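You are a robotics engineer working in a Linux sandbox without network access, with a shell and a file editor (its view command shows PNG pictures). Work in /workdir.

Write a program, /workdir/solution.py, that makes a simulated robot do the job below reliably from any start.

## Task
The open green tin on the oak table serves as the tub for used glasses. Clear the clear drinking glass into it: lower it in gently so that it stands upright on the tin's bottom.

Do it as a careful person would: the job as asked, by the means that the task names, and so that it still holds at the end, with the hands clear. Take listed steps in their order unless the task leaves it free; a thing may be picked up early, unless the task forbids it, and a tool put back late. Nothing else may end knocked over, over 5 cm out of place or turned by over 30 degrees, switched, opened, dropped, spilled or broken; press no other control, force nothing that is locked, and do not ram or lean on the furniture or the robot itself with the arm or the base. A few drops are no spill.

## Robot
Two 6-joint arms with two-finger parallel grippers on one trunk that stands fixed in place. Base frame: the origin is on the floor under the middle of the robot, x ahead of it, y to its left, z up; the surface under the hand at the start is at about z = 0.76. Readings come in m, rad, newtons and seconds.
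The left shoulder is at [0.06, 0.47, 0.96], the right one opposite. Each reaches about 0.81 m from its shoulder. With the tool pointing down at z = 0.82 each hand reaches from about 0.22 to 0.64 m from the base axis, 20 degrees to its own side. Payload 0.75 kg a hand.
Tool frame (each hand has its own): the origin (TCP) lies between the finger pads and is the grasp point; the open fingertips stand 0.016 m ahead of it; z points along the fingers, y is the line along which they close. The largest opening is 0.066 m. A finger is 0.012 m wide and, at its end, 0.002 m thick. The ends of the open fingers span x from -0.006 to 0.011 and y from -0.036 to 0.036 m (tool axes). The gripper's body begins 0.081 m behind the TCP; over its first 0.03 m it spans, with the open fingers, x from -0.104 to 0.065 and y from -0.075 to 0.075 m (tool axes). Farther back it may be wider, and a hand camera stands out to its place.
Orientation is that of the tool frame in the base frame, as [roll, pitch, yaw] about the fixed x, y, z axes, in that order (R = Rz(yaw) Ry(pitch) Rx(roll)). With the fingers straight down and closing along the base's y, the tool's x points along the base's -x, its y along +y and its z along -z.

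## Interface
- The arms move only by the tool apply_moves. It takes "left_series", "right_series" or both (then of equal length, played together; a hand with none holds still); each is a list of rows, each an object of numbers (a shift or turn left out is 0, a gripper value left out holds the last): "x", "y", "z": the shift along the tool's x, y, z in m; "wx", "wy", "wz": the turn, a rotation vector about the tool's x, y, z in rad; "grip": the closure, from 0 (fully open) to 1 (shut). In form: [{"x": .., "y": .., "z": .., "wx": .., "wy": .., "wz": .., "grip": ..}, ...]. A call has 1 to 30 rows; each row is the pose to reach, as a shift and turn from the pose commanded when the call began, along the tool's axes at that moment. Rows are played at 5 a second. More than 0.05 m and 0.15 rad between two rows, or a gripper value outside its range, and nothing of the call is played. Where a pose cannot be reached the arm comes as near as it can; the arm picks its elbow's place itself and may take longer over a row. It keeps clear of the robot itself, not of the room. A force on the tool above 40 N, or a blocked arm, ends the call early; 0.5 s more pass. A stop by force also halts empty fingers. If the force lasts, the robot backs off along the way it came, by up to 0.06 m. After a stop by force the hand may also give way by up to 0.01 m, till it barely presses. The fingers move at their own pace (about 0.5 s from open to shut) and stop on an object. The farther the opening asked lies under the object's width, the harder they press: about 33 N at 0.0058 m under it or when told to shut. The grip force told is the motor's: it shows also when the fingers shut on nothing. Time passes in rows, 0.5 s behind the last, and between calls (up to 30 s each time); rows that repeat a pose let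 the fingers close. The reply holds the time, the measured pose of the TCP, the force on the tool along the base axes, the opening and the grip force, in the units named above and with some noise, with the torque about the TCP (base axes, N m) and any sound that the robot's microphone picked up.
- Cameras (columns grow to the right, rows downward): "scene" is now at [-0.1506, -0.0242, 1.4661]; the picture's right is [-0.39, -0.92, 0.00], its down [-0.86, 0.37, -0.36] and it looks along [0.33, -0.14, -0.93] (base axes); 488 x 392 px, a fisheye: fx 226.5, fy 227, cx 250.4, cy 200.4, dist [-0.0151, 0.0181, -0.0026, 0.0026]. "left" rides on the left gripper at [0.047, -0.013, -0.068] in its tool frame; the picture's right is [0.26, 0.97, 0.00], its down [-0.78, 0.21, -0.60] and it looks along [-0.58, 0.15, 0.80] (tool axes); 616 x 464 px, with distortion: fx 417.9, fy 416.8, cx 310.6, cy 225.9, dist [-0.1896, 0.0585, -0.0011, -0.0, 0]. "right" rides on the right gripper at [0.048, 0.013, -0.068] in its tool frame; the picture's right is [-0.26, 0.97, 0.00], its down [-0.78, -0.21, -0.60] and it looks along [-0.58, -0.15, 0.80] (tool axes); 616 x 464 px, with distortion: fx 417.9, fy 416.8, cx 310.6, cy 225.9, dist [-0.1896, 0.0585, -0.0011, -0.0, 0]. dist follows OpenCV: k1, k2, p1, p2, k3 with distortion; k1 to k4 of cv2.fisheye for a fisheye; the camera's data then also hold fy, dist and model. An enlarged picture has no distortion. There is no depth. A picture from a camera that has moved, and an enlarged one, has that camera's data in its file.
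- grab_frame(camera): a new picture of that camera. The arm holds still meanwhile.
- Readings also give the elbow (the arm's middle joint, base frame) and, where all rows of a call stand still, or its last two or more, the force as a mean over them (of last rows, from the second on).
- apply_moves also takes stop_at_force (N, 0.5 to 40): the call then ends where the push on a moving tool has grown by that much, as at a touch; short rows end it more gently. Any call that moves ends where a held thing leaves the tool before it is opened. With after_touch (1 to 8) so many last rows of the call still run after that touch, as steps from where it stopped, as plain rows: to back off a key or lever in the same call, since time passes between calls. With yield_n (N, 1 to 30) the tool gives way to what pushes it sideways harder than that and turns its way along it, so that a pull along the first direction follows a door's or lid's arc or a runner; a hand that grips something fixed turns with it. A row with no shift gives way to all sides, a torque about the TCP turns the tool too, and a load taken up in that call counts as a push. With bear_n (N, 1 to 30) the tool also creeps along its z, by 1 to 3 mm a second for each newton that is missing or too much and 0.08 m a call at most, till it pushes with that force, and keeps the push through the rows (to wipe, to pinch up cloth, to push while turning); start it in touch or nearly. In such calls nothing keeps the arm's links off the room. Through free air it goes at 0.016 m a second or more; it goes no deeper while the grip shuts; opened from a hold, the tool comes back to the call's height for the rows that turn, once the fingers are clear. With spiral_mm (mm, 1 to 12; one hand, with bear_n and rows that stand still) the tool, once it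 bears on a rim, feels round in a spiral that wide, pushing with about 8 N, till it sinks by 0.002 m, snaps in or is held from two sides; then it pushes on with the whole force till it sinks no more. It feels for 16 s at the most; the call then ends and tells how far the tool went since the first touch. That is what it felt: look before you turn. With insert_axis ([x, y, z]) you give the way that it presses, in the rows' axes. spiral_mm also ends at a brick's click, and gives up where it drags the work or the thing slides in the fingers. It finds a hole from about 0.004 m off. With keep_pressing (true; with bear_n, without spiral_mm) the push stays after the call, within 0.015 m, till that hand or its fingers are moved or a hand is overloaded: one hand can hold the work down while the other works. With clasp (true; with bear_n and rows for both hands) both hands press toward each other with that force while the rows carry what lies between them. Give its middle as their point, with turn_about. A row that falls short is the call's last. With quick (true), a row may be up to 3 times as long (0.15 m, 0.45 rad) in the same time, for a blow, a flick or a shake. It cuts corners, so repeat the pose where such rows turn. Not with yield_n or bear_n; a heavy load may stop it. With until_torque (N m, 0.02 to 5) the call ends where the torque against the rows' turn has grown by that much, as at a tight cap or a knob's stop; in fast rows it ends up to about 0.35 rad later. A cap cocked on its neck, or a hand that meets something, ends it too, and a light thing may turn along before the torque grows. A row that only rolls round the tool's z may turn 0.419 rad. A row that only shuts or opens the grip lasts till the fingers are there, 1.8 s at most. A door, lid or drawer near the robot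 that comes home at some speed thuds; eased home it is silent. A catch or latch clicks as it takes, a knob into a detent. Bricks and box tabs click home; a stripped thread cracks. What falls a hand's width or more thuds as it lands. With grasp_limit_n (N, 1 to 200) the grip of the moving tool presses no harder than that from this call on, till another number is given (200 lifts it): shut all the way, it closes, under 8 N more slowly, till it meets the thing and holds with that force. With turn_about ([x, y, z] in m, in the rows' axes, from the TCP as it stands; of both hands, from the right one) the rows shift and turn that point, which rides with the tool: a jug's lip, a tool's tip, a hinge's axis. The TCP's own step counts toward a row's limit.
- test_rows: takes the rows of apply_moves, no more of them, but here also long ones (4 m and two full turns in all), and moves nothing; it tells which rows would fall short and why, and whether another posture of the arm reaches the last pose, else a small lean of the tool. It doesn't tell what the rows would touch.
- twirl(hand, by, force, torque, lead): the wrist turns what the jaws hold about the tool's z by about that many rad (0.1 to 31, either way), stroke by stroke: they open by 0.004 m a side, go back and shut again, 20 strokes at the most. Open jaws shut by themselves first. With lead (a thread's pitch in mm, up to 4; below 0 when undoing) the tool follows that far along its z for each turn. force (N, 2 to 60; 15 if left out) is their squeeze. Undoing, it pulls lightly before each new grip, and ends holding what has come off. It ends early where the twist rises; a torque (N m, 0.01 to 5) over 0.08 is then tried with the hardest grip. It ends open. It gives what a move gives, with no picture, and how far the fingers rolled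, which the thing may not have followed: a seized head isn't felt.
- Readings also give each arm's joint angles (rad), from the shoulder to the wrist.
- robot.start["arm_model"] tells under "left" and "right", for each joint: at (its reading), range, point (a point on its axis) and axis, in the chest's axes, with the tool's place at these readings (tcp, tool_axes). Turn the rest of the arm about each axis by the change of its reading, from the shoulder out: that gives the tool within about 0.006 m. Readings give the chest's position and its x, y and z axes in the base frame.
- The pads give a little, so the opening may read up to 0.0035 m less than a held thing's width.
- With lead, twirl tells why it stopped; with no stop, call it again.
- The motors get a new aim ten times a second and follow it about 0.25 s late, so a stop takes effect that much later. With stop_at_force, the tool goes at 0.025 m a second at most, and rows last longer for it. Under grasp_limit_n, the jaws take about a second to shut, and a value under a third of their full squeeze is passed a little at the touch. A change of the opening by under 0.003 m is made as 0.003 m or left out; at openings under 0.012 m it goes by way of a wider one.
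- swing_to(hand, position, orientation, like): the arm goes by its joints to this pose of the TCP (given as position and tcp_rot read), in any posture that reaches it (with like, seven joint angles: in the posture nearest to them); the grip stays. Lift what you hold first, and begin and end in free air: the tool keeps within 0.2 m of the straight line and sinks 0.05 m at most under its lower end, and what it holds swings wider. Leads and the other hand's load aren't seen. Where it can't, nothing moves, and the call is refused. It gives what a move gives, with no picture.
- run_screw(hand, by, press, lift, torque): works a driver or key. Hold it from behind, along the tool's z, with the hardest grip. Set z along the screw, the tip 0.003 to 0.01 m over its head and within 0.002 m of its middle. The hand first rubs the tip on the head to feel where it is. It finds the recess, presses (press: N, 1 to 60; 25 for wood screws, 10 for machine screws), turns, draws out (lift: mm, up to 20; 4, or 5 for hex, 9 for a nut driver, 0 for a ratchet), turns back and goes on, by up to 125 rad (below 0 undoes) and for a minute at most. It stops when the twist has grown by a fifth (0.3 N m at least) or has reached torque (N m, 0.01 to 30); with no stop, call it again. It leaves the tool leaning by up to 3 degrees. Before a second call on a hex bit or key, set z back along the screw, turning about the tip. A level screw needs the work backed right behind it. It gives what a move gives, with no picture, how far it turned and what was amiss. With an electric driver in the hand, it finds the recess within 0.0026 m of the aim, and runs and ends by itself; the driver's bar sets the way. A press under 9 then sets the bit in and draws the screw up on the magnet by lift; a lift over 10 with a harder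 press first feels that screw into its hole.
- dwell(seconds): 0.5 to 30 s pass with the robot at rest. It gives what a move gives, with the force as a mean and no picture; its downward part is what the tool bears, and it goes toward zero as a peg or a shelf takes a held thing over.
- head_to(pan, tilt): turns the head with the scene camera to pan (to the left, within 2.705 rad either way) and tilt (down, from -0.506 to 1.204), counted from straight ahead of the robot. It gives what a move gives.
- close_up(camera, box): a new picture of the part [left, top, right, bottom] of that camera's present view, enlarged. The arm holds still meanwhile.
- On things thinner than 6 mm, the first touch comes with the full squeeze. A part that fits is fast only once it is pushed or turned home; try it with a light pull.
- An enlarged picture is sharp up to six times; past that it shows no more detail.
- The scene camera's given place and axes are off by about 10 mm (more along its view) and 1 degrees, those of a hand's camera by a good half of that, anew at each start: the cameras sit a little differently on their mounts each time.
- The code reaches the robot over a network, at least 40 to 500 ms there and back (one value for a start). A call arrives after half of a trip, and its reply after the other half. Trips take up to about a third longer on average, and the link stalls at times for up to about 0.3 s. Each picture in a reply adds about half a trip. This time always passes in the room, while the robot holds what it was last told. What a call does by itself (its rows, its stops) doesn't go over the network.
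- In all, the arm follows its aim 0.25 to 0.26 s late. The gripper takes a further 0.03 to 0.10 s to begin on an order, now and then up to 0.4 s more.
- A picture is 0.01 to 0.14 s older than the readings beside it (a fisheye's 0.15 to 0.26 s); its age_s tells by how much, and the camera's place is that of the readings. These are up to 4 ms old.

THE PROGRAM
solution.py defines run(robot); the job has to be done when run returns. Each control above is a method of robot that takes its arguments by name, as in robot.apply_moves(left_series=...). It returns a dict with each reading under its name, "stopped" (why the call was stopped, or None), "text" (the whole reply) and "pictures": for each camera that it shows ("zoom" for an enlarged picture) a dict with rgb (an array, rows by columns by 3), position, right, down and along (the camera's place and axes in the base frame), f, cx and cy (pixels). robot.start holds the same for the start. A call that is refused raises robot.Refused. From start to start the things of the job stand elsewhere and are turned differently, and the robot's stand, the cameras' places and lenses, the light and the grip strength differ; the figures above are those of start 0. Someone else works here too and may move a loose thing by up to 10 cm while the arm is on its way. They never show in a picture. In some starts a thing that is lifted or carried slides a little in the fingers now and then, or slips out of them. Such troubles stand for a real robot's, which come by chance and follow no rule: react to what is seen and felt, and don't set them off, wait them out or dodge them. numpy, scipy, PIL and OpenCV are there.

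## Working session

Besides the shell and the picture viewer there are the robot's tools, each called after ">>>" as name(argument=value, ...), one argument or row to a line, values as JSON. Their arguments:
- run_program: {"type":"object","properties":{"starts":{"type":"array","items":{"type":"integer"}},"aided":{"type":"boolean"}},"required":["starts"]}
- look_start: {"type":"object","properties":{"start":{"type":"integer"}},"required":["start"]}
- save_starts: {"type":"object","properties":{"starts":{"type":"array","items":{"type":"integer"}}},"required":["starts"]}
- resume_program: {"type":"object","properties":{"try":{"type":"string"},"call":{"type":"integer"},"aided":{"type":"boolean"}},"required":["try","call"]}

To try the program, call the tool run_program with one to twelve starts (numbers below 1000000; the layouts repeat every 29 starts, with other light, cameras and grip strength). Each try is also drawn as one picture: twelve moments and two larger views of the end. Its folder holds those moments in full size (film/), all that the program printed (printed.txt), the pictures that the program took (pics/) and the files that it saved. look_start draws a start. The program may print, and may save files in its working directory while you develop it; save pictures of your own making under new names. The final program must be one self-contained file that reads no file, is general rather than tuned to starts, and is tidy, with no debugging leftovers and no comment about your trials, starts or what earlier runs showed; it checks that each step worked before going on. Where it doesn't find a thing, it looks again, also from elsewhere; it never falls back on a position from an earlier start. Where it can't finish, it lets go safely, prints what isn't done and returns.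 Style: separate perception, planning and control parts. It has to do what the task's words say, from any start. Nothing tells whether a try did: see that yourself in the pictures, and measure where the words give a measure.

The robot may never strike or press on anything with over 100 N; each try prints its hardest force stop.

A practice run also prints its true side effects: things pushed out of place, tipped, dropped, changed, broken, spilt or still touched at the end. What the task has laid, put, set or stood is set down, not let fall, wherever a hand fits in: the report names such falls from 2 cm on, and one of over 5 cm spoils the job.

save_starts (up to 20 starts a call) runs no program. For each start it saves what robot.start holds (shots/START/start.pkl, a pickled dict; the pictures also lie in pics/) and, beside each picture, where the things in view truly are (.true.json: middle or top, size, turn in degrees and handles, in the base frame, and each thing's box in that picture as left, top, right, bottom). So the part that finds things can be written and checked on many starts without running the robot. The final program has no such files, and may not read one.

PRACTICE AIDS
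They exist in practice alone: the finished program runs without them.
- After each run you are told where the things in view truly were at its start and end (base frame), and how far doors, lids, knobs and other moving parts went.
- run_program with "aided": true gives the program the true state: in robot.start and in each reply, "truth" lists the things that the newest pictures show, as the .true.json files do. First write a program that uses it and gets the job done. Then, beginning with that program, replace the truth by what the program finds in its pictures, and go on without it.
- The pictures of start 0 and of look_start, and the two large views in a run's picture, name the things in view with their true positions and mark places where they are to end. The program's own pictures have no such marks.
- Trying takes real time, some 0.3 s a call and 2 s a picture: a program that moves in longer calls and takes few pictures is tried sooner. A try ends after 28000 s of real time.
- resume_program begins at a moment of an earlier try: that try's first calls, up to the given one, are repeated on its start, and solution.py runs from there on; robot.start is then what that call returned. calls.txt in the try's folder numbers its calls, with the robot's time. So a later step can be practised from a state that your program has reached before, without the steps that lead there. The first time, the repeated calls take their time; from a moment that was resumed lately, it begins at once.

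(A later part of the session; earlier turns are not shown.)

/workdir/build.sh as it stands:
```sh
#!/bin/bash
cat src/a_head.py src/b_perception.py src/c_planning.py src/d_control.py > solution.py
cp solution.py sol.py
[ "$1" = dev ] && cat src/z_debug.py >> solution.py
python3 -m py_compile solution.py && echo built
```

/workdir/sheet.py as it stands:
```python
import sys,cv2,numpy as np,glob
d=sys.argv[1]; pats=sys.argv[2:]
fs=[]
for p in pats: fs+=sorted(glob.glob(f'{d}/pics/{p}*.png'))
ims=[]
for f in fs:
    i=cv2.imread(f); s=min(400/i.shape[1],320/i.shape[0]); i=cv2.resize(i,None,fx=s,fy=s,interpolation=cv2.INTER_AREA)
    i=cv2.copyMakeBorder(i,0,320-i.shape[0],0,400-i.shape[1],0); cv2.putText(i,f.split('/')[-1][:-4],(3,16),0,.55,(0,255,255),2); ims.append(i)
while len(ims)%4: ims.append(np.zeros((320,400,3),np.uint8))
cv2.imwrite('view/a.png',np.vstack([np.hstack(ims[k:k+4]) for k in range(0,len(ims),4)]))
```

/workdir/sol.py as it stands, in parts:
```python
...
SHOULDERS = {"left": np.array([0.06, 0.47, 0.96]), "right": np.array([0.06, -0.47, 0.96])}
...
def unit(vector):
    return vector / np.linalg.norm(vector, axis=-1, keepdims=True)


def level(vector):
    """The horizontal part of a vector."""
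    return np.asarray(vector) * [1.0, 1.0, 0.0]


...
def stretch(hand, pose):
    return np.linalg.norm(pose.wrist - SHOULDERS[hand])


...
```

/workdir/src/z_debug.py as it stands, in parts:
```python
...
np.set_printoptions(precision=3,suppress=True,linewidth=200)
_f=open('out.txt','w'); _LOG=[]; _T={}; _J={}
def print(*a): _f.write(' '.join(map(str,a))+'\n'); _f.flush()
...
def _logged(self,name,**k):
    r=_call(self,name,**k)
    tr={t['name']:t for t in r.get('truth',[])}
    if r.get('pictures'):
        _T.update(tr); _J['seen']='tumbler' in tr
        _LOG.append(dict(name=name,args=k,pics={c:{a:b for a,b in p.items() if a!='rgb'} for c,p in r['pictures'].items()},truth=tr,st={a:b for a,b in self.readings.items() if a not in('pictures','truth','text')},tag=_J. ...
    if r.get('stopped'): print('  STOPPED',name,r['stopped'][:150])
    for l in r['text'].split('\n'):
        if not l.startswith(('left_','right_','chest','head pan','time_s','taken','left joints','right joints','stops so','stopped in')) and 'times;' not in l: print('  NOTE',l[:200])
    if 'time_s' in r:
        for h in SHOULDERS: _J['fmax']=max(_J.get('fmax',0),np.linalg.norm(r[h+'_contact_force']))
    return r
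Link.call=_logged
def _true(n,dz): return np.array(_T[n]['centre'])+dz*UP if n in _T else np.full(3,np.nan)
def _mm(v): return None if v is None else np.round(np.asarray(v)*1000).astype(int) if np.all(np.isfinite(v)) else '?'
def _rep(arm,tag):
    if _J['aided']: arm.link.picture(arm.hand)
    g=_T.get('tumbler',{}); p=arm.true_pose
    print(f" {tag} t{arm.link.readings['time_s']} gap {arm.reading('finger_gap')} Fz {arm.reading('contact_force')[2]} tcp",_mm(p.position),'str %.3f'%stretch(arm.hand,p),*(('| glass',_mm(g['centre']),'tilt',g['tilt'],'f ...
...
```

```bash
cd /workdir; python3 - <<'E'
s=open('src/z_debug.py').read()
s=s.replace("""        for h in SHOULDERS: _J['fmax']=max(_J.get('fmax',0),np.linalg.norm(r[h+'_contact_force']))
""","""        for h in SHOULDERS:
            _J['fmax']=max(_J.get('fmax',0),np.linalg.norm(r[h+'_contact_force']))
            if h+'_series' in k:
                a=_J['job'].arms[h]; p=a.pose; rad=unit(level(p.wrist-SHOULDERS[h])); F=np.array(r[h+'_contact_force']); row=k[h+'_series'][-1]
                d=p.rotation@np.array([row.get(c,0) for c in 'xyz'])
                _g.write(f"{r['time_s']} {h} {_J.get('tag')} str {stretch(h,p):.3f} cmd r {d@rad*1000:.0f} z {d[2]*1000:.0f} pos {_mm(p.position)} Fr {F@rad:.1f} Fz {F[2]:.1f} |F| {np.linalg.norm(F):.1f} gap {r[h+'_finger_gap']} gf {r[h+'_grip_force']} {'STOP' if r['stopped'] else ''}\\n"); _g.flush()
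""").replace("_f=open('out.txt','w');","_f=open('out.txt','w'); _g=open('moves.txt','w');")
open('src/z_debug.py','w').write(s)
E
cat > summ.py <<'E'
import sys,glob,re
for d in sorted(glob.glob(f'runs/{sys.argv[1]}_*'),key=lambda d:int(d.split('start')[1])):
    t=open(d+'/out.txt').read().split('\n')
    plans=[l[5:].split(' [')[0].replace(' None','').rsplit(' ',1)[0] if 'None' in l else l[5:].split(' [')[0]+'>T' for l in t if l.startswith('plan')]
    plans=[p for i,p in enumerate(plans) if i or len(plans)==1]
    print(d[5:],'|',' ; '.join(plans),'|',[l[:4] for l in t if l.startswith(('Done','Not done'))],[l for l in t if l.startswith('fmax')][0][:7],'stops',sum('STOPPED' in l for l in t))
    for l in t:
        if l.startswith(('Setback','While','Traceback','  NOTE')) or 'tin_near err None' in l: print('     ',l[:130])
    for i,l in enumerate(t):
        if l.startswith(' closed') and 'intool' in l:
            seq=[re.search(r'tilt (\d+).*intool \[(.*)\]',x) for x in t[i:i+8] if x.startswith((' closed',' lifted',' over',' touch')) and 'intool' in x][:4]
            print('      hold',' > '.join(f"{m[1]}deg({','.join(m[2].split())})" for m in seq))
E
./build.sh dev; python3 sheet.py runs/009_start15 ''; ls runs/009_start15/pics | grep -c png; ls runs/009_start15/pics | grep 'left.*png' | tr '\n' ' '
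```

```text
built
80
000_left.png 018_left.png 064_left.png 067_left.png 071_left.png 073_left.png 080_left.png 087_left.png 092_left.png 102_left.png 104_left.png 114_left.png 118_left.png 122_left.png 125_left.png 131_left.png 136_left.png 140_left.png 149_left.png 153_left.png 163_left.png 166_left.png 176_left.png 178_left.png 188_left.png 191_left.png 
```

>>> run_program(
  starts=[30,32,34,35,36,37,38,39,40,41,42,45],
  aided=true,
)

```text
start 30: the program ran to its end; ended at 76 s after 63 calls; force stops 0; side effects: none; picture: runs/010_start30/film.png
truly, at the start (base frame, m): tumbler middle [0.369, -0.14, 0.806], turned 65.0 degrees; games tin middle [0.365, 0.073, 0.802], turned 56.0 degrees; remote power key middle [0.467, 0.272, 0.784], slid to -0.0 (shut 0.0, open 0.002); remote louder key middle [0.501, 0.27, 0.784], slid to -0.0 (shut 0.0, open 0.002); remote channel key middle [0.501, 0.29, 0.784], slid to -0.0 (shut 0.0, open 0.002); remote quieter key middle [0.525, 0.27, 0.784], slid to -0.0 (shut 0.0, open 0.002); remote mute key middle [0.525, 0.29, 0.784], slid to -0.0 (shut 0.0, open 0.002); television remote middle [0.536, 0.28, 0.772], turned -180.0 degrees; teaspoon middle [0.507, -0.44, 0.767], turned 170.0 degrees
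truly, at the end (base frame, m): tumbler middle [0.378, 0.078, 0.81], turned 124.0 degrees; games tin middle [0.365, 0.073, 0.802], turned 56.0 degrees; lid middle [0.37, 0.55, 0.777], turned 90.0 degrees; mug middle [0.517, -0.559, 0.807], turned -120.0 degrees; teaspoon middle [0.507, -0.44, 0.767], turned 170.0 degrees; remote power key middle [0.467, 0.272, 0.784], slid to -0.0 (shut 0.0, open 0.002); remote channel key middle [0.501, 0.29, 0.784], slid to -0.0 (shut 0.0, open 0.002); remote louder key middle [0.501, 0.27, 0.784], slid to -0.0 (shut 0.0, open 0.002); remote mute key middle [0.525, 0.29, 0.784], slid to -0.0 (shut 0.0, open 0.002); mug middle [0.517, -0.72, 0.807], turned -70.0 degrees; remote quieter key middle [0.525, 0.27, 0.784], slid to -0.0 (shut 0.0, open 0.002)
truly, parts that move: remote power key slides from 0 (shut) to 2 (open) mm: -0 at the start, -0 to -0 on the way, -0 at the end; remote louder key slides from 0 (shut) to 2 (open) mm: -0 at the start, -0 to -0 on the way, -0 at the end; remote channel key slides from 0 (shut) to 2 (open) mm: -0 at the start, -0 to -0 on the way, -0 at the end; remote quieter key slides from 0 (shut) to 2 (open) mm: -0 at the start, -0 to -0 on the way, -0 at the end; remote mute key slides from 0 (shut) to 2 (open) mm: -0 at the start, -0 to -0 on the way, -0 at the end; spray trigger turns from 0 (shut) to 20 (open) degrees: -0 at the start, -0 to -0 on the way, -0 at the end

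start 32: the program ran to its end; ended at 513 s after 516 calls; force stops 0; side effects: tumbler is still touched; picture: runs/010_start32/film.png
truly, at the start (base frame, m): tumbler middle [0.343, -0.101, 0.806], turned 2.0 degrees; games tin middle [0.408, 0.141, 0.802], turned 161.0 degrees; remote louder key middle [0.634, 0.448, 0.784], slid to -0.0 (shut 0.0, open 0.002)
truly, at the end (base frame, m): tumbler middle [0.232, -0.072, 0.783], turned 131.0 degrees; games tin middle [0.408, 0.141, 0.802], turned 161.0 degrees; lid middle [0.42, 0.7, 0.777], turned 90.0 degrees
truly, parts that move: remote louder key slides from 0 (shut) to 2 (open) mm: -0 at the start, -0 to -0 on the way, -0 at the end; remote power key slides from 0 (shut) to 2 (open) mm: -0 at the start, -0 to -0 on the way, -0 at the end; right table drawer slides from 0 (shut) to 330 (open) mm: 0 at the start, 0 to 0 on the way, 0 at the end

start 34: the program ran to its end; ended at 110 s after 95 calls; force stops 0; side effects: none; picture: runs/010_start34/film.png
truly, at the start (base frame, m): tumbler middle [0.441, -0.165, 0.806], turned 11.0 degrees; games tin middle [0.459, 0.137, 0.802], turned -163.0 degrees
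truly, at the end (base frame, m): tumbler middle [0.46, 0.132, 0.81], turned 67.0 degrees; games tin middle [0.459, 0.137, 0.802], turned -163.0 degrees; lid middle [0.42, 0.5, 0.777], turned 90.0 degrees
truly, parts that move: left table drawer slides from 0 (shut) to 330 (open) mm: 0 at the start, 0 to 0 on the way, 0 at the end; remote power key slides from 0 (shut) to 2 (open) mm: -0 at the start, -0 to -0 on the way, -0 at the end; right table drawer slides from 0 (shut) to 330 (open) mm: 0 at the start, 0 to 0 on the way, 0 at the end; remote louder key slides from 0 (shut) to 2 (open) mm: -0 at the start, -0 to -0 on the way, -0 at the end; remote channel key slides from 0 (shut) to 2 (open) mm: -0 at the start, -0 to -0 on the way, -0 at the end; remote quieter key slides from 0 (shut) to 2 (open) mm: -0 at the start, -0 to -0 on the way, -0 at the end; remote mute key slides from 0 (shut) to 2 (open) mm: -0 at the start, -0 to -0 on the way, -0 at the end

start 35: the program ran to its end; ended at 476 s after 362 calls; force stops 13, the hardest at 40 N; side effects: none; picture: runs/010_start35/film.png
truly, at the start (base frame, m): tumbler middle [0.53, -0.152, 0.806], turned -177.0 degrees; games tin middle [0.355, 0.044, 0.802], turned -132.0 degrees; mug middle [0.649, -0.72, 0.807], turned -70.0 degrees; mug middle [0.649, -0.56, 0.807], turned -120.0 degrees
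truly, at the end (base frame, m): tumbler middle [0.647, -0.095, 0.806], turned -95.0 degrees; games tin middle [0.355, 0.044, 0.802], turned -132.0 degrees; lid middle [0.37, 0.55, 0.777], turned 90.0 degrees
truly, parts that move: spray trigger turns from 0 (shut) to 20 (open) degrees: -0 at the start, -0 to -0 on the way, -0 at the end; remote power key slides from 0 (shut) to 2 (open) mm: -0 at the start, -0 to -0 on the way, -0 at the end; remote louder key slides from 0 (shut) to 2 (open) mm: -0 at the start, -0 to -0 on the way, -0 at the end; remote quieter key slides from 0 (shut) to 2 (open) mm: -0 at the start, -0 to -0 on the way, -0 at the end; remote channel key slides from 0 (shut) to 2 (open) mm: -0 at the start, -0 to -0 on the way, -0 at the end; remote mute key slides from 0 (shut) to 2 (open) mm: -0 at the start, -0 to -0 on the way, -0 at the end; left table drawer slides from 0 (shut) to 330 (open) mm: 0 at the start, 0 to 0 on the way, 0 at the end

start 36: the program ran to its end; ended at 70 s after 65 calls; force stops 0; side effects: none; picture: runs/010_start36/film.png
truly, at the start (base frame, m): tumbler middle [0.412, -0.205, 0.806], turned 41.0 degrees; games tin middle [0.379, 0.091, 0.802], turned -117.0 degrees; remote power key middle [0.55, 0.12, 0.784], slid to -0.0 (shut 0.0, open 0.002); lid middle [0.37, 0.35, 0.777], turned 90.0 degrees; remote channel key middle [0.584, 0.138, 0.784], slid to -0.0 (shut 0.0, open 0.002); remote louder key middle [0.584, 0.118, 0.784], slid to -0.0 (shut 0.0, open 0.002); remote mute key middle [0.608, 0.138, 0.784], slid to -0.0 (shut 0.0, open 0.002); remote quieter key middle [0.608, 0.118, 0.784], slid to -0.0 (shut 0.0, open 0.002); sponge middle [0.6, 0.2, 0.776]; television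 remote middle [0.619, 0.128, 0.772], turned -180.0 degrees; coaster middle [0.62, 0.32, 0.763], turned -90.0 degrees
truly, at the end (base frame, m): tumbler middle [0.391, 0.087, 0.81], turned 120.0 degrees; games tin middle [0.379, 0.091, 0.802], turned -117.0 degrees; lid middle [0.37, 0.35, 0.777], turned 90.0 degrees; surface cleaner spray middle [0.62, 0.47, 0.895], turned -90.0 degrees
truly, parts that move: remote power key slides from 0 (shut) to 2 (open) mm: -0 at the start, -0 to -0 on the way, -0 at the end; remote channel key slides from 0 (shut) to 2 (open) mm: -0 at the start, -0 to -0 on the way, -0 at the end; remote louder key slides from 0 (shut) to 2 (open) mm: -0 at the start, -0 to -0 on the way, -0 at the end; remote mute key slides from 0 (shut) to 2 (open) mm: -0 at the start, -0 to -0 on the way, -0 at the end; remote quieter key slides from 0 (shut) to 2 (open) mm: -0 at the start, -0 to -0 on the way, -0 at the end; spray trigger turns from 0 (shut) to 20 (open) degrees: -0 at the start, -0 to -0 on the way, -0 at the end; left table drawer slides from 0 (shut) to 330 (open) mm: 0 at the start, 0 to 0 on the way, 0 at the end

start 37: the program ran to its end; ended at 73 s after 61 calls; force stops 0; side effects: none; picture: runs/010_start37/film.png
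truly, at the start (base frame, m): tumbler middle [0.49, -0.137, 0.806], turned -10.0 degrees; games tin middle [0.416, 0.081, 0.802], turned -29.0 degrees
truly, at the end (base frame, m): tumbler middle [0.426, 0.073, 0.81], turned 42.0 degrees; games tin middle [0.416, 0.081, 0.802], turned -29.0 degrees; lid middle [0.42, 0.7, 0.777], turned 90.0 degrees
truly, parts that move: right table drawer slides from 0 (shut) to 330 (open) mm: 0 at the start, 0 to 0 on the way, 0 at the end; remote power key slides from 0 (shut) to 2 (open) mm: -0 at the start, -0 to -0 on the way, -0 at the end; remote louder key slides from 0 (shut) to 2 (open) mm: -0 at the start, -0 to -0 on the way, -0 at the end; remote channel key slides from 0 (shut) to 2 (open) mm: -0 at the start, -0 to -0 on the way, -0 at the end; remote quieter key slides from 0 (shut) to 2 (open) mm: -0 at the start, -0 to -0 on the way, -0 at the end; remote mute key slides from 0 (shut) to 2 (open) mm: -0 at the start, -0 to -0 on the way, -0 at the end; left table drawer slides from 0 (shut) to 330 (open) mm: 0 at the start, 0 to 0 on the way, 0 at the end

start 38: the program ran to its end; ended at 136 s after 112 calls; force stops 0; side effects: none; picture: runs/010_start38/film.png
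truly, at the start (base frame, m): tumbler middle [0.439, -0.094, 0.806], turned 50.0 degrees; games tin middle [0.459, 0.149, 0.802], turned -103.0 degrees; remote louder key middle [0.584, 0.418, 0.784], slid to -0.0 (shut 0.0, open 0.002); remote quieter key middle [0.608, 0.418, 0.784], slid to -0.0 (shut 0.0, open 0.002); teaspoon middle [0.59, -0.292, 0.767], turned 170.0 degrees; remote mute key middle [0.608, 0.438, 0.784], slid to -0.0 (shut 0.0, open 0.002); television remote middle [0.619, 0.428, 0.772], turned 180.0 degrees
truly, at the end (base frame, m): tumbler middle [0.463, 0.15, 0.81], turned 123.0 degrees; games tin middle [0.459, 0.149, 0.802], turned -103.0 degrees; lid middle [0.37, 0.65, 0.777], turned 90.0 degrees; remote power key middle [0.55, 0.42, 0.784], slid to -0.0 (shut 0.0, open 0.002); remote channel key middle [0.584, 0.438, 0.784], slid to -0.0 (shut 0.0, open 0.002); remote louder key middle [0.584, 0.418, 0.784], slid to -0.0 (shut 0.0, open 0.002); mug middle [0.6, -0.572, 0.807], turned -70.0 degrees; mug middle [0.6, -0.412, 0.807], turned -120.0 degrees
truly, parts that move: remote louder key slides from 0 (shut) to 2 (open) mm: -0 at the start, -0 to -0 on the way, -0 at the end; remote quieter key slides from 0 (shut) to 2 (open) mm: -0 at the start, -0 to -0 on the way, -0 at the end; remote mute key slides from 0 (shut) to 2 (open) mm: -0 at the start, -0 to -0 on the way, -0 at the end; remote power key slides from 0 (shut) to 2 (open) mm: -0 at the start, -0 to -0 on the way, -0 at the end; remote channel key slides from 0 (shut) to 2 (open) mm: -0 at the start, -0 to -0 on the way, -0 at the end; right table drawer slides from 0 (shut) to 330 (open) mm: 0 at the start, 0 to 0 on the way, 0 at the end

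start 39: the program ran to its end; ended at 118 s after 73 calls; force stops 0; side effects: none; picture: runs/010_start39/film.png
truly, at the start (base frame, m): tumbler middle [0.299, -0.15, 0.806], turned 57.0 degrees; games tin middle [0.425, 0.091, 0.802], turned 40.0 degrees; television remote middle [0.558, 0.33, 0.772], turned 180.0 degrees; teaspoon middle [0.529, -0.39, 0.767], turned 170.0 degrees
truly, at the end (base frame, m): tumbler middle [0.427, 0.093, 0.81], turned 130.0 degrees; games tin middle [0.425, 0.091, 0.802], turned 40.0 degrees; lid middle [0.37, 0.6, 0.777], turned 90.0 degrees; mug middle [0.539, -0.51, 0.807], turned -120.0 degrees; remote power key middle [0.489, 0.322, 0.784], slid to -0.0 (shut 0.0, open 0.002); teaspoon middle [0.529, -0.39, 0.767], turned 170.0 degrees; remote channel key middle [0.523, 0.34, 0.784], slid to -0.0 (shut 0.0, open 0.002); remote louder key middle [0.523, 0.32, 0.784], slid to -0.0 (shut 0.0, open 0.002); mug middle [0.539, -0.67, 0.807], turned -70.0 degrees; remote mute key middle [0.547, 0.34, 0.784], slid to -0.0 (shut 0.0, open 0.002); remote quieter key middle [0.547, 0.32, 0.784], slid to -0.0 (shut 0.0, open 0.002)
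truly, parts that move: remote power key slides from 0 (shut) to 2 (open) mm: -0 at the start, -0 to -0 on the way, -0 at the end; remote channel key slides from 0 (shut) to 2 (open) mm: -0 at the start, -0 to -0 on the way, -0 at the end; remote louder key slides from 0 (shut) to 2 (open) mm: -0 at the start, -0 to -0 on the way, -0 at the end; remote mute key slides from 0 (shut) to 2 (open) mm: -0 at the start, -0 to -0 on the way, -0 at the end; remote quieter key slides from 0 (shut) to 2 (open) mm: -0 at the start, -0 to -0 on the way, -0 at the end; right table drawer slides from 0 (shut) to 330 (open) mm: 0 at the start, 0 to 0 on the way, 0 at the end

start 40: the program ran to its end; ended at 177 s after 153 calls; force stops 0; side effects: none; picture: runs/010_start40/film.png
truly, at the start (base frame, m): tumbler middle [0.447, -0.094, 0.806], turned -1.0 degrees; games tin middle [0.338, 0.098, 0.802], turned 40.0 degrees; teaspoon middle [0.513, -0.34, 0.767], turned 170.0 degrees; remote power key middle [0.473, 0.372, 0.784], slid to -0.0 (shut 0.0, open 0.002); remote louder key middle [0.507, 0.37, 0.784], slid to -0.0 (shut 0.0, open 0.002)
truly, at the end (base frame, m): tumbler middle [0.345, 0.129, 0.81], turned 68.0 degrees; games tin middle [0.338, 0.098, 0.802], turned 40.0 degrees; mug middle [0.523, -0.46, 0.807], turned -120.0 degrees; lid middle [0.37, 0.65, 0.777], turned 90.0 degrees; remote power key middle [0.473, 0.372, 0.784], slid to -0.0 (shut 0.0, open 0.002); remote channel key middle [0.507, 0.39, 0.784], slid to -0.0 (shut 0.0, open 0.002); mug middle [0.523, -0.62, 0.807], turned -70.0 degrees; remote louder key middle [0.507, 0.37, 0.784], slid to -0.0 (shut 0.0, open 0.002); teaspoon middle [0.513, -0.34, 0.767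], turned 170.0 degrees; remote mute key middle [0.531, 0.39, 0.784], slid to -0.0 (shut 0.0, open 0.002); remote quieter key middle [0.531, 0.37, 0.784], slid to -0.0 (shut 0.0, open 0.002); television remote middle [0.542, 0.38, 0.772], turned 180.0 degrees
truly, parts that move: remote power key slides from 0 (shut) to 2 (open) mm: -0 at the start, -0 to -0 on the way, -0 at the end; remote louder key slides from 0 (shut) to 2 (open) mm: -0 at the start, -0 to -0 on the way, -0 at the end; remote channel key slides from 0 (shut) to 2 (open) mm: -0 at the start, -0 to -0 on the way, -0 at the end; remote mute key slides from 0 (shut) to 2 (open) mm: -0 at the start, -0 to -0 on the way, -0 at the end; remote quieter key slides from 0 (shut) to 2 (open) mm: -0 at the start, -0 to -0 on the way, -0 at the end; right table drawer slides from 0 (shut) to 330 (open) mm: 0 at the start, 0 to 0 on the way, 0 at the end; left table drawer slides from 0 (shut) to 330 (open) mm: 0 at the start, 0 to 0 on the way, 0 at the end

start 41: the program ran to its end; ended at 267 s after 175 calls; force stops 0; side effects: none; picture: runs/010_start41/film.png
truly, at the start (base frame, m): tumbler middle [0.275, -0.166, 0.806], turned -100.0 degrees; games tin middle [0.38, 0.084, 0.802], turned 139.0 degrees; remote power key middle [0.483, 0.272, 0.784], slid to -0.0 (shut 0.0, open 0.002); remote louder key middle [0.517, 0.27, 0.784], slid to -0.0 (shut 0.0, open 0.002); remote channel key middle [0.517, 0.29, 0.784], slid to -0.0 (shut 0.0, open 0.002); remote quieter key middle [0.541, 0.27, 0.784], slid to -0.0 (shut 0.0, open 0.002); remote mute key middle [0.541, 0.29, 0.784], slid to -0.0 (shut 0.0, open 0.002)
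truly, at the end (base frame, m): tumbler middle [0.236, -0.144, 0.806], turned -92.0 degrees; games tin middle [0.38, 0.084, 0.802], turned 139.0 degrees; lid middle [0.37, 0.55, 0.777], turned 90.0 degrees; mug middle [0.533, -0.56, 0.807], turned -120.0 degrees; teaspoon middle [0.523, -0.44, 0.767], turned 170.0 degrees; remote power key middle [0.483, 0.272, 0.784], slid to -0.0 (shut 0.0, open 0.002); remote channel key middle [0.517, 0.29, 0.784], slid to -0.0 (shut 0.0, open 0.002); remote louder key middle [0.517, 0.27, 0.784], slid to -0.0 (shut 0.0, open 0.002); remote mute key middle [0.541, 0.29, 0.784], slid to -0.0 (shut 0.0, open 0.002)
truly, parts that move: remote power key slides from 0 (shut) to 2 (open) mm: -0 at the start, -0 to -0 on the way, -0 at the end; remote louder key slides from 0 (shut) to 2 (open) mm: -0 at the start, -0 to -0 on the way, -0 at the end; remote channel key slides from 0 (shut) to 2 (open) mm: -0 at the start, -0 to -0 on the way, -0 at the end; remote quieter key slides from 0 (shut) to 2 (open) mm: -0 at the start, -0 to -0 on the way, -0 at the end; remote mute key slides from 0 (shut) to 2 (open) mm: -0 at the start, -0 to -0 on the way, -0 at the end; spray trigger turns from 0 (shut) to 20 (open) degrees: -0 at the start, -0 to -0 on the way, -0 at the end

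start 42: the program ran to its end; ended at 92 s after 80 calls; force stops 0; side effects: none; picture: runs/010_start42/film.png
truly, at the start (base frame, m): tumbler middle [0.425, -0.175, 0.806], turned 115.0 degrees; games tin middle [0.449, 0.076, 0.802], turned -86.0 degrees; teaspoon middle [0.624, -0.34, 0.767], turned 170.0 degrees
truly, at the end (base frame, m): tumbler middle [0.455, 0.079, 0.81], turned 158.0 degrees; games tin middle [0.449, 0.076, 0.802], turned -86.0 degrees; lid middle [0.37, 0.65, 0.777], turned 90.0 degrees; remote power key middle [0.584, 0.372, 0.784], slid to -0.0 (shut 0.0, open 0.002)
truly, parts that move: remote power key slides from 0 (shut) to 2 (open) mm: -0 at the start, -0 to -0 on the way, -0 at the end; remote louder key slides from 0 (shut) to 2 (open) mm: -0 at the start, -0 to -0 on the way, -0 at the end; remote channel key slides from 0 (shut) to 2 (open) mm: -0 at the start, -0 to -0 on the way, -0 at the end; remote quieter key slides from 0 (shut) to 2 (open) mm: -0 at the start, -0 to -0 on the way, -0 at the end; remote mute key slides from 0 (shut) to 2 (open) mm: -0 at the start, -0 to -0 on the way, -0 at the end

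start 45: the program ran to its end; ended at 76 s after 61 calls; force stops 0; side effects: none; picture: runs/010_start45/film.png
truly, at the start (base frame, m): tumbler middle [0.455, -0.692, 0.806], turned -149.0 degrees; games tin middle [0.621, -0.445, 0.802], turned 47.0 degrees
truly, at the end (base frame, m): tumbler middle [0.623, -0.444, 0.81], turned -77.0 degrees; games tin middle [0.621, -0.445, 0.802], turned 47.0 degrees
truly, parts that move: remote louder key slides from 0 (shut) to 2 (open) mm: -0 at the start, -0 to -0 on the way, -0 at the end; remote channel key slides from 0 (shut) to 2 (open) mm: -0 at the start, -0 to -0 on the way, -0 at the end; remote quieter key slides from 0 (shut) to 2 (open) mm: -0 at the start, -0 to -0 on the way, -0 at the end; remote mute key slides from 0 (shut) to 2 (open) mm: -0 at the start, -0 to -0 on the way, -0 at the end; left table drawer slides from 0 (shut) to 330 (open) mm: 0 at the start, 0 to 0 on the way, 0 at the end; right table drawer slides from 0 (shut) to 330 (open) mm: 0 at the start, 0 to 0 on the way, 0 at the end
```

```bash
cd /workdir; python3 summ.py 010
```

```text
010_start30 | right 17.5 1 | ['Done'] fmax 29 stops 0
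      hold 4deg(10,-34,26) > 4deg(10,-34,26) > 4deg(9,-34,28) > 4deg(11,-35,27)
010_start32 | left 17.5 -1 | ['Not '] fmax 24 stops 1
      Setback: the glass slipped out of the fingers.
      Setback: the glass or the tin is out of the arms' reach.
      Setback: no upright glass is to be seen.
      Setback: no upright glass is to be seen.
      Setback: no upright glass is to be seen.
      Setback: no upright glass is to be seen.
      Setback: the glass or the tin is out of the arms' reach.
      Setback: no upright glass is to be seen.
      Setback: no upright glass is to be seen.
      hold 3deg(22,37,21)
010_start34 | right 0.0 1>T ; left 12.5 -1 | ['Done'] fmax 30 stops 0
      hold 4deg(-3,-37,23) > 4deg(-3,-37,23) > 4deg(-2,-38,24) > 4deg(-2,-38,24)
      hold 6deg(16,42,20) > 5deg(17,41,21) > 7deg(11,46,27) > 8deg(11,46,25)
010_start35 | right 0.0 1 ; right 22.5 1 ; right 22.5 1 ; right 25.0 1 ; right 27.5 1 ; right 27.5 1 ; right 32.5 1 ; right 35.0 1 | ['Not '] fmax 39 stops 13
      Setback: the glass is no longer where it was seen.
      Setback: the glass met something on its way down.
      Setback: the right arm was stopped: stopped in row 5 (right hand): the force on the tool passed its limit at 40 N (the readings ar
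      Setback: the right arm was stopped: stopped in row 5 (right hand): the force on the tool passed its limit at 40 N (the readings ar
      Setback: the right arm was stopped: stopped in row 5 (right hand): the force on the tool passed its limit at 40 N (the readings ar
      Setback: the right arm was stopped: stopped in row 5 (right hand): the force on the tool passed its limit at 40 N (the readings ar
      Setback: the right arm was stopped: stopped in row 5 (right hand): the force on the tool passed its limit at 40 N (the readings ar
      Setback: the right arm was stopped: stopped in row 5 (right hand): the force on the tool passed its limit at 40 N (the readings ar
      hold 6deg(8,-33,23) > 6deg(8,-30,21) > 4deg(5,-23,24) > 5deg(7,-24,25)
      hold 3deg(11,-33,22) > 2deg(12,-29,23) > 3deg(7,-31,19)
      hold 9deg(9,-34,19) > 9deg(9,-32,19) > 8deg(8,-32,22)
      hold 3deg(14,-32,22) > 3deg(14,-29,22) > 4deg(15,-30,22)
      hold 8deg(11,-34,21) > 8deg(11,-32,22) > 6deg(11,-32,23)
      hold 10deg(16,-35,21) > 10deg(15,-34,20) > 10deg(17,-33,22)
      hold 2deg(21,-33,24) > 3deg(20,-30,23) > 3deg(22,-30,23)
010_start36 | right 25.0 1 | ['Done'] fmax 30 stops 0
      hold 11deg(16,-50,26) > 9deg(16,-45,27) > 10deg(16,-41,23) > 10deg(16,-43,23)
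010_start37 | right 25.0 1 | ['Done'] fmax 36 stops 0
      hold 3deg(13,-34,29) > 3deg(13,-37,28) > 2deg(18,-36,28) > 2deg(16,-33,29)
010_start38 | left 30.0 -1 ; right 0.0 1>T ; left 22.5 -1 | ['Done'] fmax 26 stops 0
      Setback: the glass is no longer where it was seen.
      hold 2deg(-1,-26,19) > 3deg(0,-27,18) > 3deg(-4,-25,17) > 3deg(-3,-23,17)
      hold 4deg(16,35,21) > 4deg(14,34,21) > 4deg(17,35,22) > 4deg(18,36,22)
010_start39 | left 22.5 -1 ; right 30.0 1 | ['Done'] fmax 34 stops 0
      Setback: the glass is no longer where it was seen.
      hold 3deg(28,-34,23) > 2deg(27,-33,24) > 5deg(19,-34,21) > 6deg(17,-36,21)
010_start40 | right 22.5 1 ; left 12.5 -1 ; right 15.0 1 ; right 15.0 1 ; left 12.5 -1 | ['Done'] fmax 32 stops 0
      Setback: the glass is no longer where it was seen.
      Setback: the glass met something on its way down.
      hold 4deg(18,-37,20) > 3deg(16,-35,22) > 6deg(13,-35,19) > 6deg(14,-36,18)
      hold 2deg(23,34,23) > 4deg(20,35,22) > 8deg(16,48,21) > 9deg(15,51,20)
010_start41 | right 20.0 1 ; right 20.0 1 ; right 20.0 1 ; right 20.0 1 ; right 20.0 1 ; right 20.0 1 ; right 20.0 1 ; right 20.0 1 | ['Not '] fmax 34 stops 1
      Setback: the glass slipped out of the fingers.
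        NOTE right hand out of reach, approached as far as the arm can: row 3 (row 3: the arm would meet the robot's body; short by 0.00
        NOTE right hand out of reach, approached as far as the arm can: row 2 (row 2: the arm would meet the robot's body; short by 0.00
        NOTE right hand out of reach, approached as far as the arm can: row 1 (row 1: the arm would meet the robot's body; short by 0.00
        NOTE right hand out of reach, approached as far as the arm can: row 1 (row 1: the arm would meet the robot's body; short by 0.00
      Setback: the right arm does not get to its goal.
        NOTE right hand out of reach, approached as far as the arm can: row 3 (row 3: the arm would meet the robot's body; short by 0.00
        NOTE right hand out of reach, approached as far as the arm can: row 2 (row 2: the arm would meet the robot's body; short by 0.00
        NOTE right hand out of reach, approached as far as the arm can: row 2 (row 2: the arm would meet the robot's body; short by 0.00
        NOTE right hand out of reach, approached as far as the arm can: row 2 (row 2: the arm would meet the robot's body; short by 0.00
      Setback: the right arm does not get to its goal.
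        NOTE right hand out of reach, approached as far as the arm can: row 3 (row 3: the arm would meet the robot's body; short by 0.00
        NOTE right hand out of reach, approached as far as the arm can: row 2 (row 2: the arm would meet the robot's body; short by 0.01
        NOTE right hand out of reach, approached as far as the arm can: row 2 (row 2: the arm would meet the robot's body; short by 0.00
        NOTE right hand out of reach, approached as far as the arm can: row 1 (row 1: the arm would meet the robot's body; short by 0.00
      Setback: the right arm does not get to its goal.
        NOTE right hand out of reach, approached as far as the arm can: row 3 (row 3: the arm would meet the robot's body; short by 0.00
        NOTE right hand out of reach, approached as far as the arm can: row 2 (row 2: the arm would meet the robot's body; short by 0.01
        NOTE right hand out of reach, approached as far as the arm can: row 1 (row 1: the arm would meet the robot's body; short by 0.00
        NOTE right hand out of reach, approached as far as the arm can: row 1 (row 1: the arm would meet the robot's body; short by 0.00
      Setback: the right arm does not get to its goal.
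        NOTE right hand out of reach, approached as far as the arm can: row 3 (row 3: the arm would meet the robot's body; short by 0.00
        NOTE right hand out of reach, approached as far as the arm can: row 2 (row 2: the arm would meet the robot's body; short by 0.00
        NOTE right hand out of reach, approached as far as the arm can: row 2 (row 2: the arm would meet the robot's body; short by 0.00
        NOTE right hand out of reach, approached as far as the arm can: row 2 (row 2: the arm would meet the robot's body; short by 0.00
      Setback: the right arm does not get to its goal.
        NOTE right hand out of reach, approached as far as the arm can: row 3 (row 3: the arm would meet the robot's body; short by 0.00
        NOTE right hand out of reach, approached as far as the arm can: row 2 (row 2: the arm would meet the robot's body; short by 0.00
        NOTE right hand out of reach, approached as far as the arm can: row 2 (row 2: the arm would meet the robot's body; short by 0.00
        NOTE right hand out of reach, approached as far as the arm can: row 2 (row 2: the arm would meet the robot's body; short by 0.00
      Setback: the right arm does not get to its goal.
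        NOTE right hand out of reach, approached as far as the arm can: row 3 (row 3: the arm would meet the robot's body; short by 0.00
        NOTE right hand out of reach, approached as far as the arm can: row 2 (row 2: the arm would meet the robot's body; short by 0.00
        NOTE right hand out of reach, approached as far as the arm can: row 2 (row 2: the arm would meet the robot's body; short by 0.01
        NOTE right hand out of reach, approached as far as the arm can: row 2 (row 2: the arm would meet the robot's body; short by 0.00
      Setback: the right arm does not get to its goal.
      hold 3deg(2,-19,23)
010_start42 | right 30.0 1 ; right 30.0 1 ; right 30.0 1 | ['Done'] fmax 27 stops 0
      Setback: the glass is no longer where it was seen.
      hold 3deg(20,-32,30) > 4deg(21,-35,31) > 3deg(25,-35,31) > 3deg(24,-32,32)
010_start45 | right 0.0 1 | ['Done'] fmax 27 stops 0
      hold 2deg(6,-32,22) > 2deg(6,-31,21) > 2deg(5,-34,28) > 1deg(6,-34,26)
```

```bash
cd /workdir; for s in 32 41; do echo == $s; grep -v NOTE runs/010_start$s/out.txt | head -16 | cut -c1-260; grep -n -A3 -B3 STOP runs/010_start$s/moves.txt | head -12; done; echo == 35; head -32 runs/010_start35/out.txt | cut -c1-220
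```

```text
== 32
survey t 9.4 glass [ 349 -103  852] err [ 6 -2  0] tin [410 138 845] err [ 2 -3  0] tilt 0
plan left 17.5 -1 None left
  locate [410 139 846] err [ 2 -2  1] skew [-2.7 -4.   0.9] off [ 1 -5 -2] 0.67
align shift [  0   1 -24] tin err [ 2 -2  0]
survey t 18.8 glass [ 349 -102  852] err [ 6 -1  0] tin [410 139 845] err [ 2 -2  0] tilt 0
plan left 17.5 -1 None left
  locate [ 338 -106  853] err [-5 -5  1] skew [-3.3 -5.1  0.8] off [ 1 -5 -1] 0.68
  locate [ 339 -107  852] err [-4 -6  0] skew [-4.3 -1.5  1.6] off [ 1 -5 -1] 0.68
 preclose t33.2 gap 0.0659 Fz 3.1 tcp [ 301 -108  831] str 0.571 | glass [ 343 -101  806] tilt 0 foot 0.76 intool [24 37 22]
 closed t35.6 gap 0.0046 Fz 2.8 tcp [ 302 -109  831] str 0.573 | glass [ 343 -104  808] tilt 3 foot 0.759 intool [22 37 21]
  STOPPED apply_moves stopped in row 8 (left hand): the held thing left the tool; the commanded pose is now the measured one
Setback: the glass slipped out of the fingers.
  truth {'name': 'tumbler', 'centre': [0.232, -0.072, 0.783], 'size': [0.08, 0.078, 0.092], 'yaw': 131.0, 'tilt': 114, 'foot_top_z': [0.718, 0.848]}
  tin_near err [ 2 -2  0]
survey t 53.3 glass [ 905 -127  852] err [673 -55  23] tin [410 139 845] err [ 2 -2  0] tilt 114
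Setback: the glass or the tin is out of the arms' reach.
9-35.6 left set_opening str 0.560 cmd r 0 z 0 pos [ 302 -109  831] Fr -14.2 Fz 2.8 |F| 14.5 gap 0.0046 gf 29.0 
10-37.5 left lift str 0.561 cmd r -0 z 30 pos [ 299 -103  832] Fr 22.0 Fz -7.2 |F| 23.1 gap 0.0046 gf 29.4 
11-38.9 left lift str 0.562 cmd r 4 z 30 pos [ 300 -106  856] Fr 19.6 Fz -7.1 |F| 20.9 gap 0.0046 gf 29.0 
12:42.0 left lift str 0.574 cmd r -6 z 87 pos [ 301 -103  945] Fr -16.8 Fz -5.5 |F| 17.7 gap 0.0 gf 22.7 STOP
13-43.8 left set_opening str 0.574 cmd r 0 z 0 pos [ 301 -102  944] Fr -13.6 Fz -2.9 |F| 13.9 gap 0.042 gf 0.1 
14-45.4 left survey str 0.575 cmd r -13 z 47 pos [294 -90 971] Fr -0.4 Fz -8.8 |F| 8.8 gap 0.042 gf 0.0 
15-46.7 left survey str 0.576 cmd r -1 z 19 pos [296 -89 991] Fr 7.1 Fz -5.2 |F| 8.8 gap 0.042 gf 0.2 
== 41
survey t 9.9 glass [ 263 -161  852] err [-12   5   0] tin [370  87 845] err [-10   3   0] tilt 0
plan right 22.5 1 None right
  locate [394  60 840] err [ 14 -24  -5] skew [-3.6  1.6  1.2] off [-6 -6  6] 0.97
align shift [ 21 -27 -15] tin err [ 14 -24  -2]
survey t 21.9 glass [ 285 -188  852] err [ 10 -22   0] tin [392  60 845] err [ 12 -24   0] tilt 0
plan right 20.0 1 None right
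  locate [ 270 -184  851] err [ -5 -18  -1] skew [-1.9 -1.7 -0.2] off [-6 -6  6] 0.97
  locate [ 280 -186  848] err [  5 -20  -4] skew [-1.7  0.5  0.7] off [-6 -6  6] 0.97
  locate [ 279 -184  849] err [  4 -18  -3] skew [-1.7  0.2  0.6] off [-6 -6  6] 0.97
 preclose t39.9 gap 0.0661 Fz 5.1 tcp [ 256 -156  829] str 0.310 | glass [ 275 -166  806] tilt 0 foot 0.76 intool [  6 -19  24]
 closed t42.4 gap 0.0049 Fz 2.1 tcp [ 257 -154  828] str 0.311 | glass [ 277 -162  808] tilt 3 foot 0.759 intool [  2 -19  23]
  STOPPED apply_moves stopped in row 7 (right hand): the held thing left the tool; the commanded pose is now the measured one
Setback: the glass slipped out of the fingers.
  truth {'name': 'tumbler', 'centre': [0.236, -0.144, 0.806], 'size': [0.08, 0.078, 0.092], 'yaw': -92.0, 'tilt': 0, 'foot_top_z': [0.76, 0.852]}
  tin_near err [ 13 -24   0]
survey t 57.0 glass [ 246 -165  852] err [ 10 -21   0] tin [393  60 845] err [ 13 -24   0] tilt 0
12-42.4 right set_opening str 0.311 cmd r 0 z 0 pos [ 257 -154  828] Fr -11.3 Fz 2.1 |F| 11.5 gap 0.0049 gf 22.4 
13-44.5 right lift str 0.314 cmd r -1 z 30 pos [ 254 -161  844] Fr -0.8 Fz -14.5 |F| 14.5 gap 0.0049 gf 23.1 
14-45.9 right lift str 0.316 cmd r 5 z 15 pos [ 256 -156  858] Fr 2.4 Fz -11.8 |F| 12.1 gap 0.0049 gf 23.4 
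15:48.6 right lift str 0.343 cmd r -1 z 83 pos [ 256 -154  936] Fr 0.2 Fz 0.6 |F| 1.3 gap 0.0 gf 18.0 STOP
16-50.5 right set_opening str 0.344 cmd r 0 z 0 pos [ 256 -155  936] Fr 2.9 Fz 0.8 |F| 3.0 gap 0.0416 gf 0.0 
17-52.2 right survey str 0.370 cmd r 1 z 54 pos [ 256 -157  980] Fr 1.7 Fz -9.0 |F| 9.3 gap 0.0416 gf 0.1 
18-55.7 right survey str 0.403 cmd r -178 z 165 pos [ 277 -470 1101] Fr -8.0 Fz -10.5 |F| 13.4 gap 0.0416 gf 0.1 
== 35
survey t 9.0 glass [ 542 -158  852] err [12 -6  0] tin [360  36 845] err [ 5 -8  0] tilt 0
plan right 0.0 1 None right
  locate [364  33 837] err [  9 -11  -8] skew [ 1.1  2.8 -0.5] off [10 -4 -9] 0.98
align shift [ 3 -3  7] tin err [  9 -11  -1]
survey t 19.3 glass [ 545 -161  852] err [15 -9  0] tin [363  33 845] err [  8 -11   0] tilt 0
plan right 0.0 1 None right
  locate [ 526 -163  851] err [ -4 -11  -1] skew [ 1.5  0.7 -0.1] off [ 9 -5 -8] 1.0
  locate [ 604 -121  849] err [ 2 -7 -3] skew [ 2.8  2.8 -0.3] off [ 9 -5 -8] 1.0
Setback: the glass is no longer where it was seen.
  truth {'name': 'tumbler', 'centre': [0.602, -0.114, 0.806], 'size': [0.08, 0.078, 0.092], 'yaw': 175.0, 'tilt': 0, 'foot_top_z': [0.76, 0.852]}
survey t 35.8 glass [ 618 -122  852] err [16 -8  0] tin [364  34 844] err [  9 -10  -1] tilt 0
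plan right 22.5 1 None right
  locate [ 601 -122  849] err [-1 -8 -3] skew [ 1.4  2.4 -0.5] off [ 9 -5 -8] 1.0
  locate [ 603 -119  848] err [ 1 -5 -4] skew [-0.7  2.8 -0.1] off [ 9 -5 -8] 1.0
 preclose t49.5 gap 0.066 Fz 1.6 tcp [577 -93 829] str 0.567 | glass [ 602 -114  806] tilt 0 foot 0.76 intool [ 15 -30  22]
 closed t52.2 gap 0.0035 Fz 0.6 tcp [578 -92 830] str 0.568 | glass [ 609 -108  809] tilt 6 foot 0.759 intool [  8 -33  23]
 lifted t58.0 gap 0.0035 Fz -11.6 tcp [577 -93 943] str 0.588 | glass [ 605 -108  923] tilt 6 foot 0.873 intool [  8 -30  21]
  tin_near err [  8 -11   0]
  STOPPED apply_moves stopped in row 4 (right hand): the force on the tool passed its limit at 40 N (the readings are from after the stop); the commanded pose is now the me
  tin_near err [ 10 -10  -2]
 over t66.5 gap 0.0035 Fz -12.2 tcp [340  55 936] str 0.546 | glass [364  46 914] tilt 4 foot 0.865 intool [  5 -23  24]
 touch left 0.0844 t71.9 gap 0.0035 Fz 2.5 tcp [341  56 918] str 0.536 | glass [365  46 894] tilt 5 foot 0.844 intool [  7 -24  25]
Setback: the glass met something on its way down.
  truth {'name': 'tumbler', 'centre': [0.366, 0.046, 0.894], 'size': [0.08, 0.078, 0.092], 'yaw': -173.0, 'tilt': 5, 'foot_top_z': [0.844, 0.944]}
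 over t81.3 gap 0.0035 Fz 4.5 tcp [580 -94 949] str 0.589 | glass [ 609 -109  928] tilt 6 foot 0.877 intool [  8 -31  23]
 touch left 0.0004 t100.2 gap 0.0034 Fz 8.9 tcp [578 -93 830] str 0.566 | glass [ 608 -109  809] tilt 6 foot 0.759 intool [  8 -32  23]
 released t106.2 gap 0.0415 Fz -4.4 tcp [ 562 -117  891] str 0.552 | glass [ 607 -111  806] tilt 0 foot 0.76 intool [  8 -28  92]
survey t 113.7 glass [ 623 -119  852] err [16 -8  0] tin [364  33 845] err [  9 -11   0] tilt 0
plan right 22.5 1 None right
  locate [ 606 -119  848] err [-1 -8 -4] skew [ 1.3  2.4 -0.4] off [ 9 -5 -8] 1.0
  locate [ 608 -116  848] err [ 1 -5 -4] skew [-1.1  2.7  0.1] off [ 9 -5 -8] 1.0
 preclose t126.5 gap 0.0655 Fz 1.2 tcp [580 -94 830] str 0.571 | glass [ 607 -111  806] tilt 0 foot 0.76 intool [ 14 -30  22]
```

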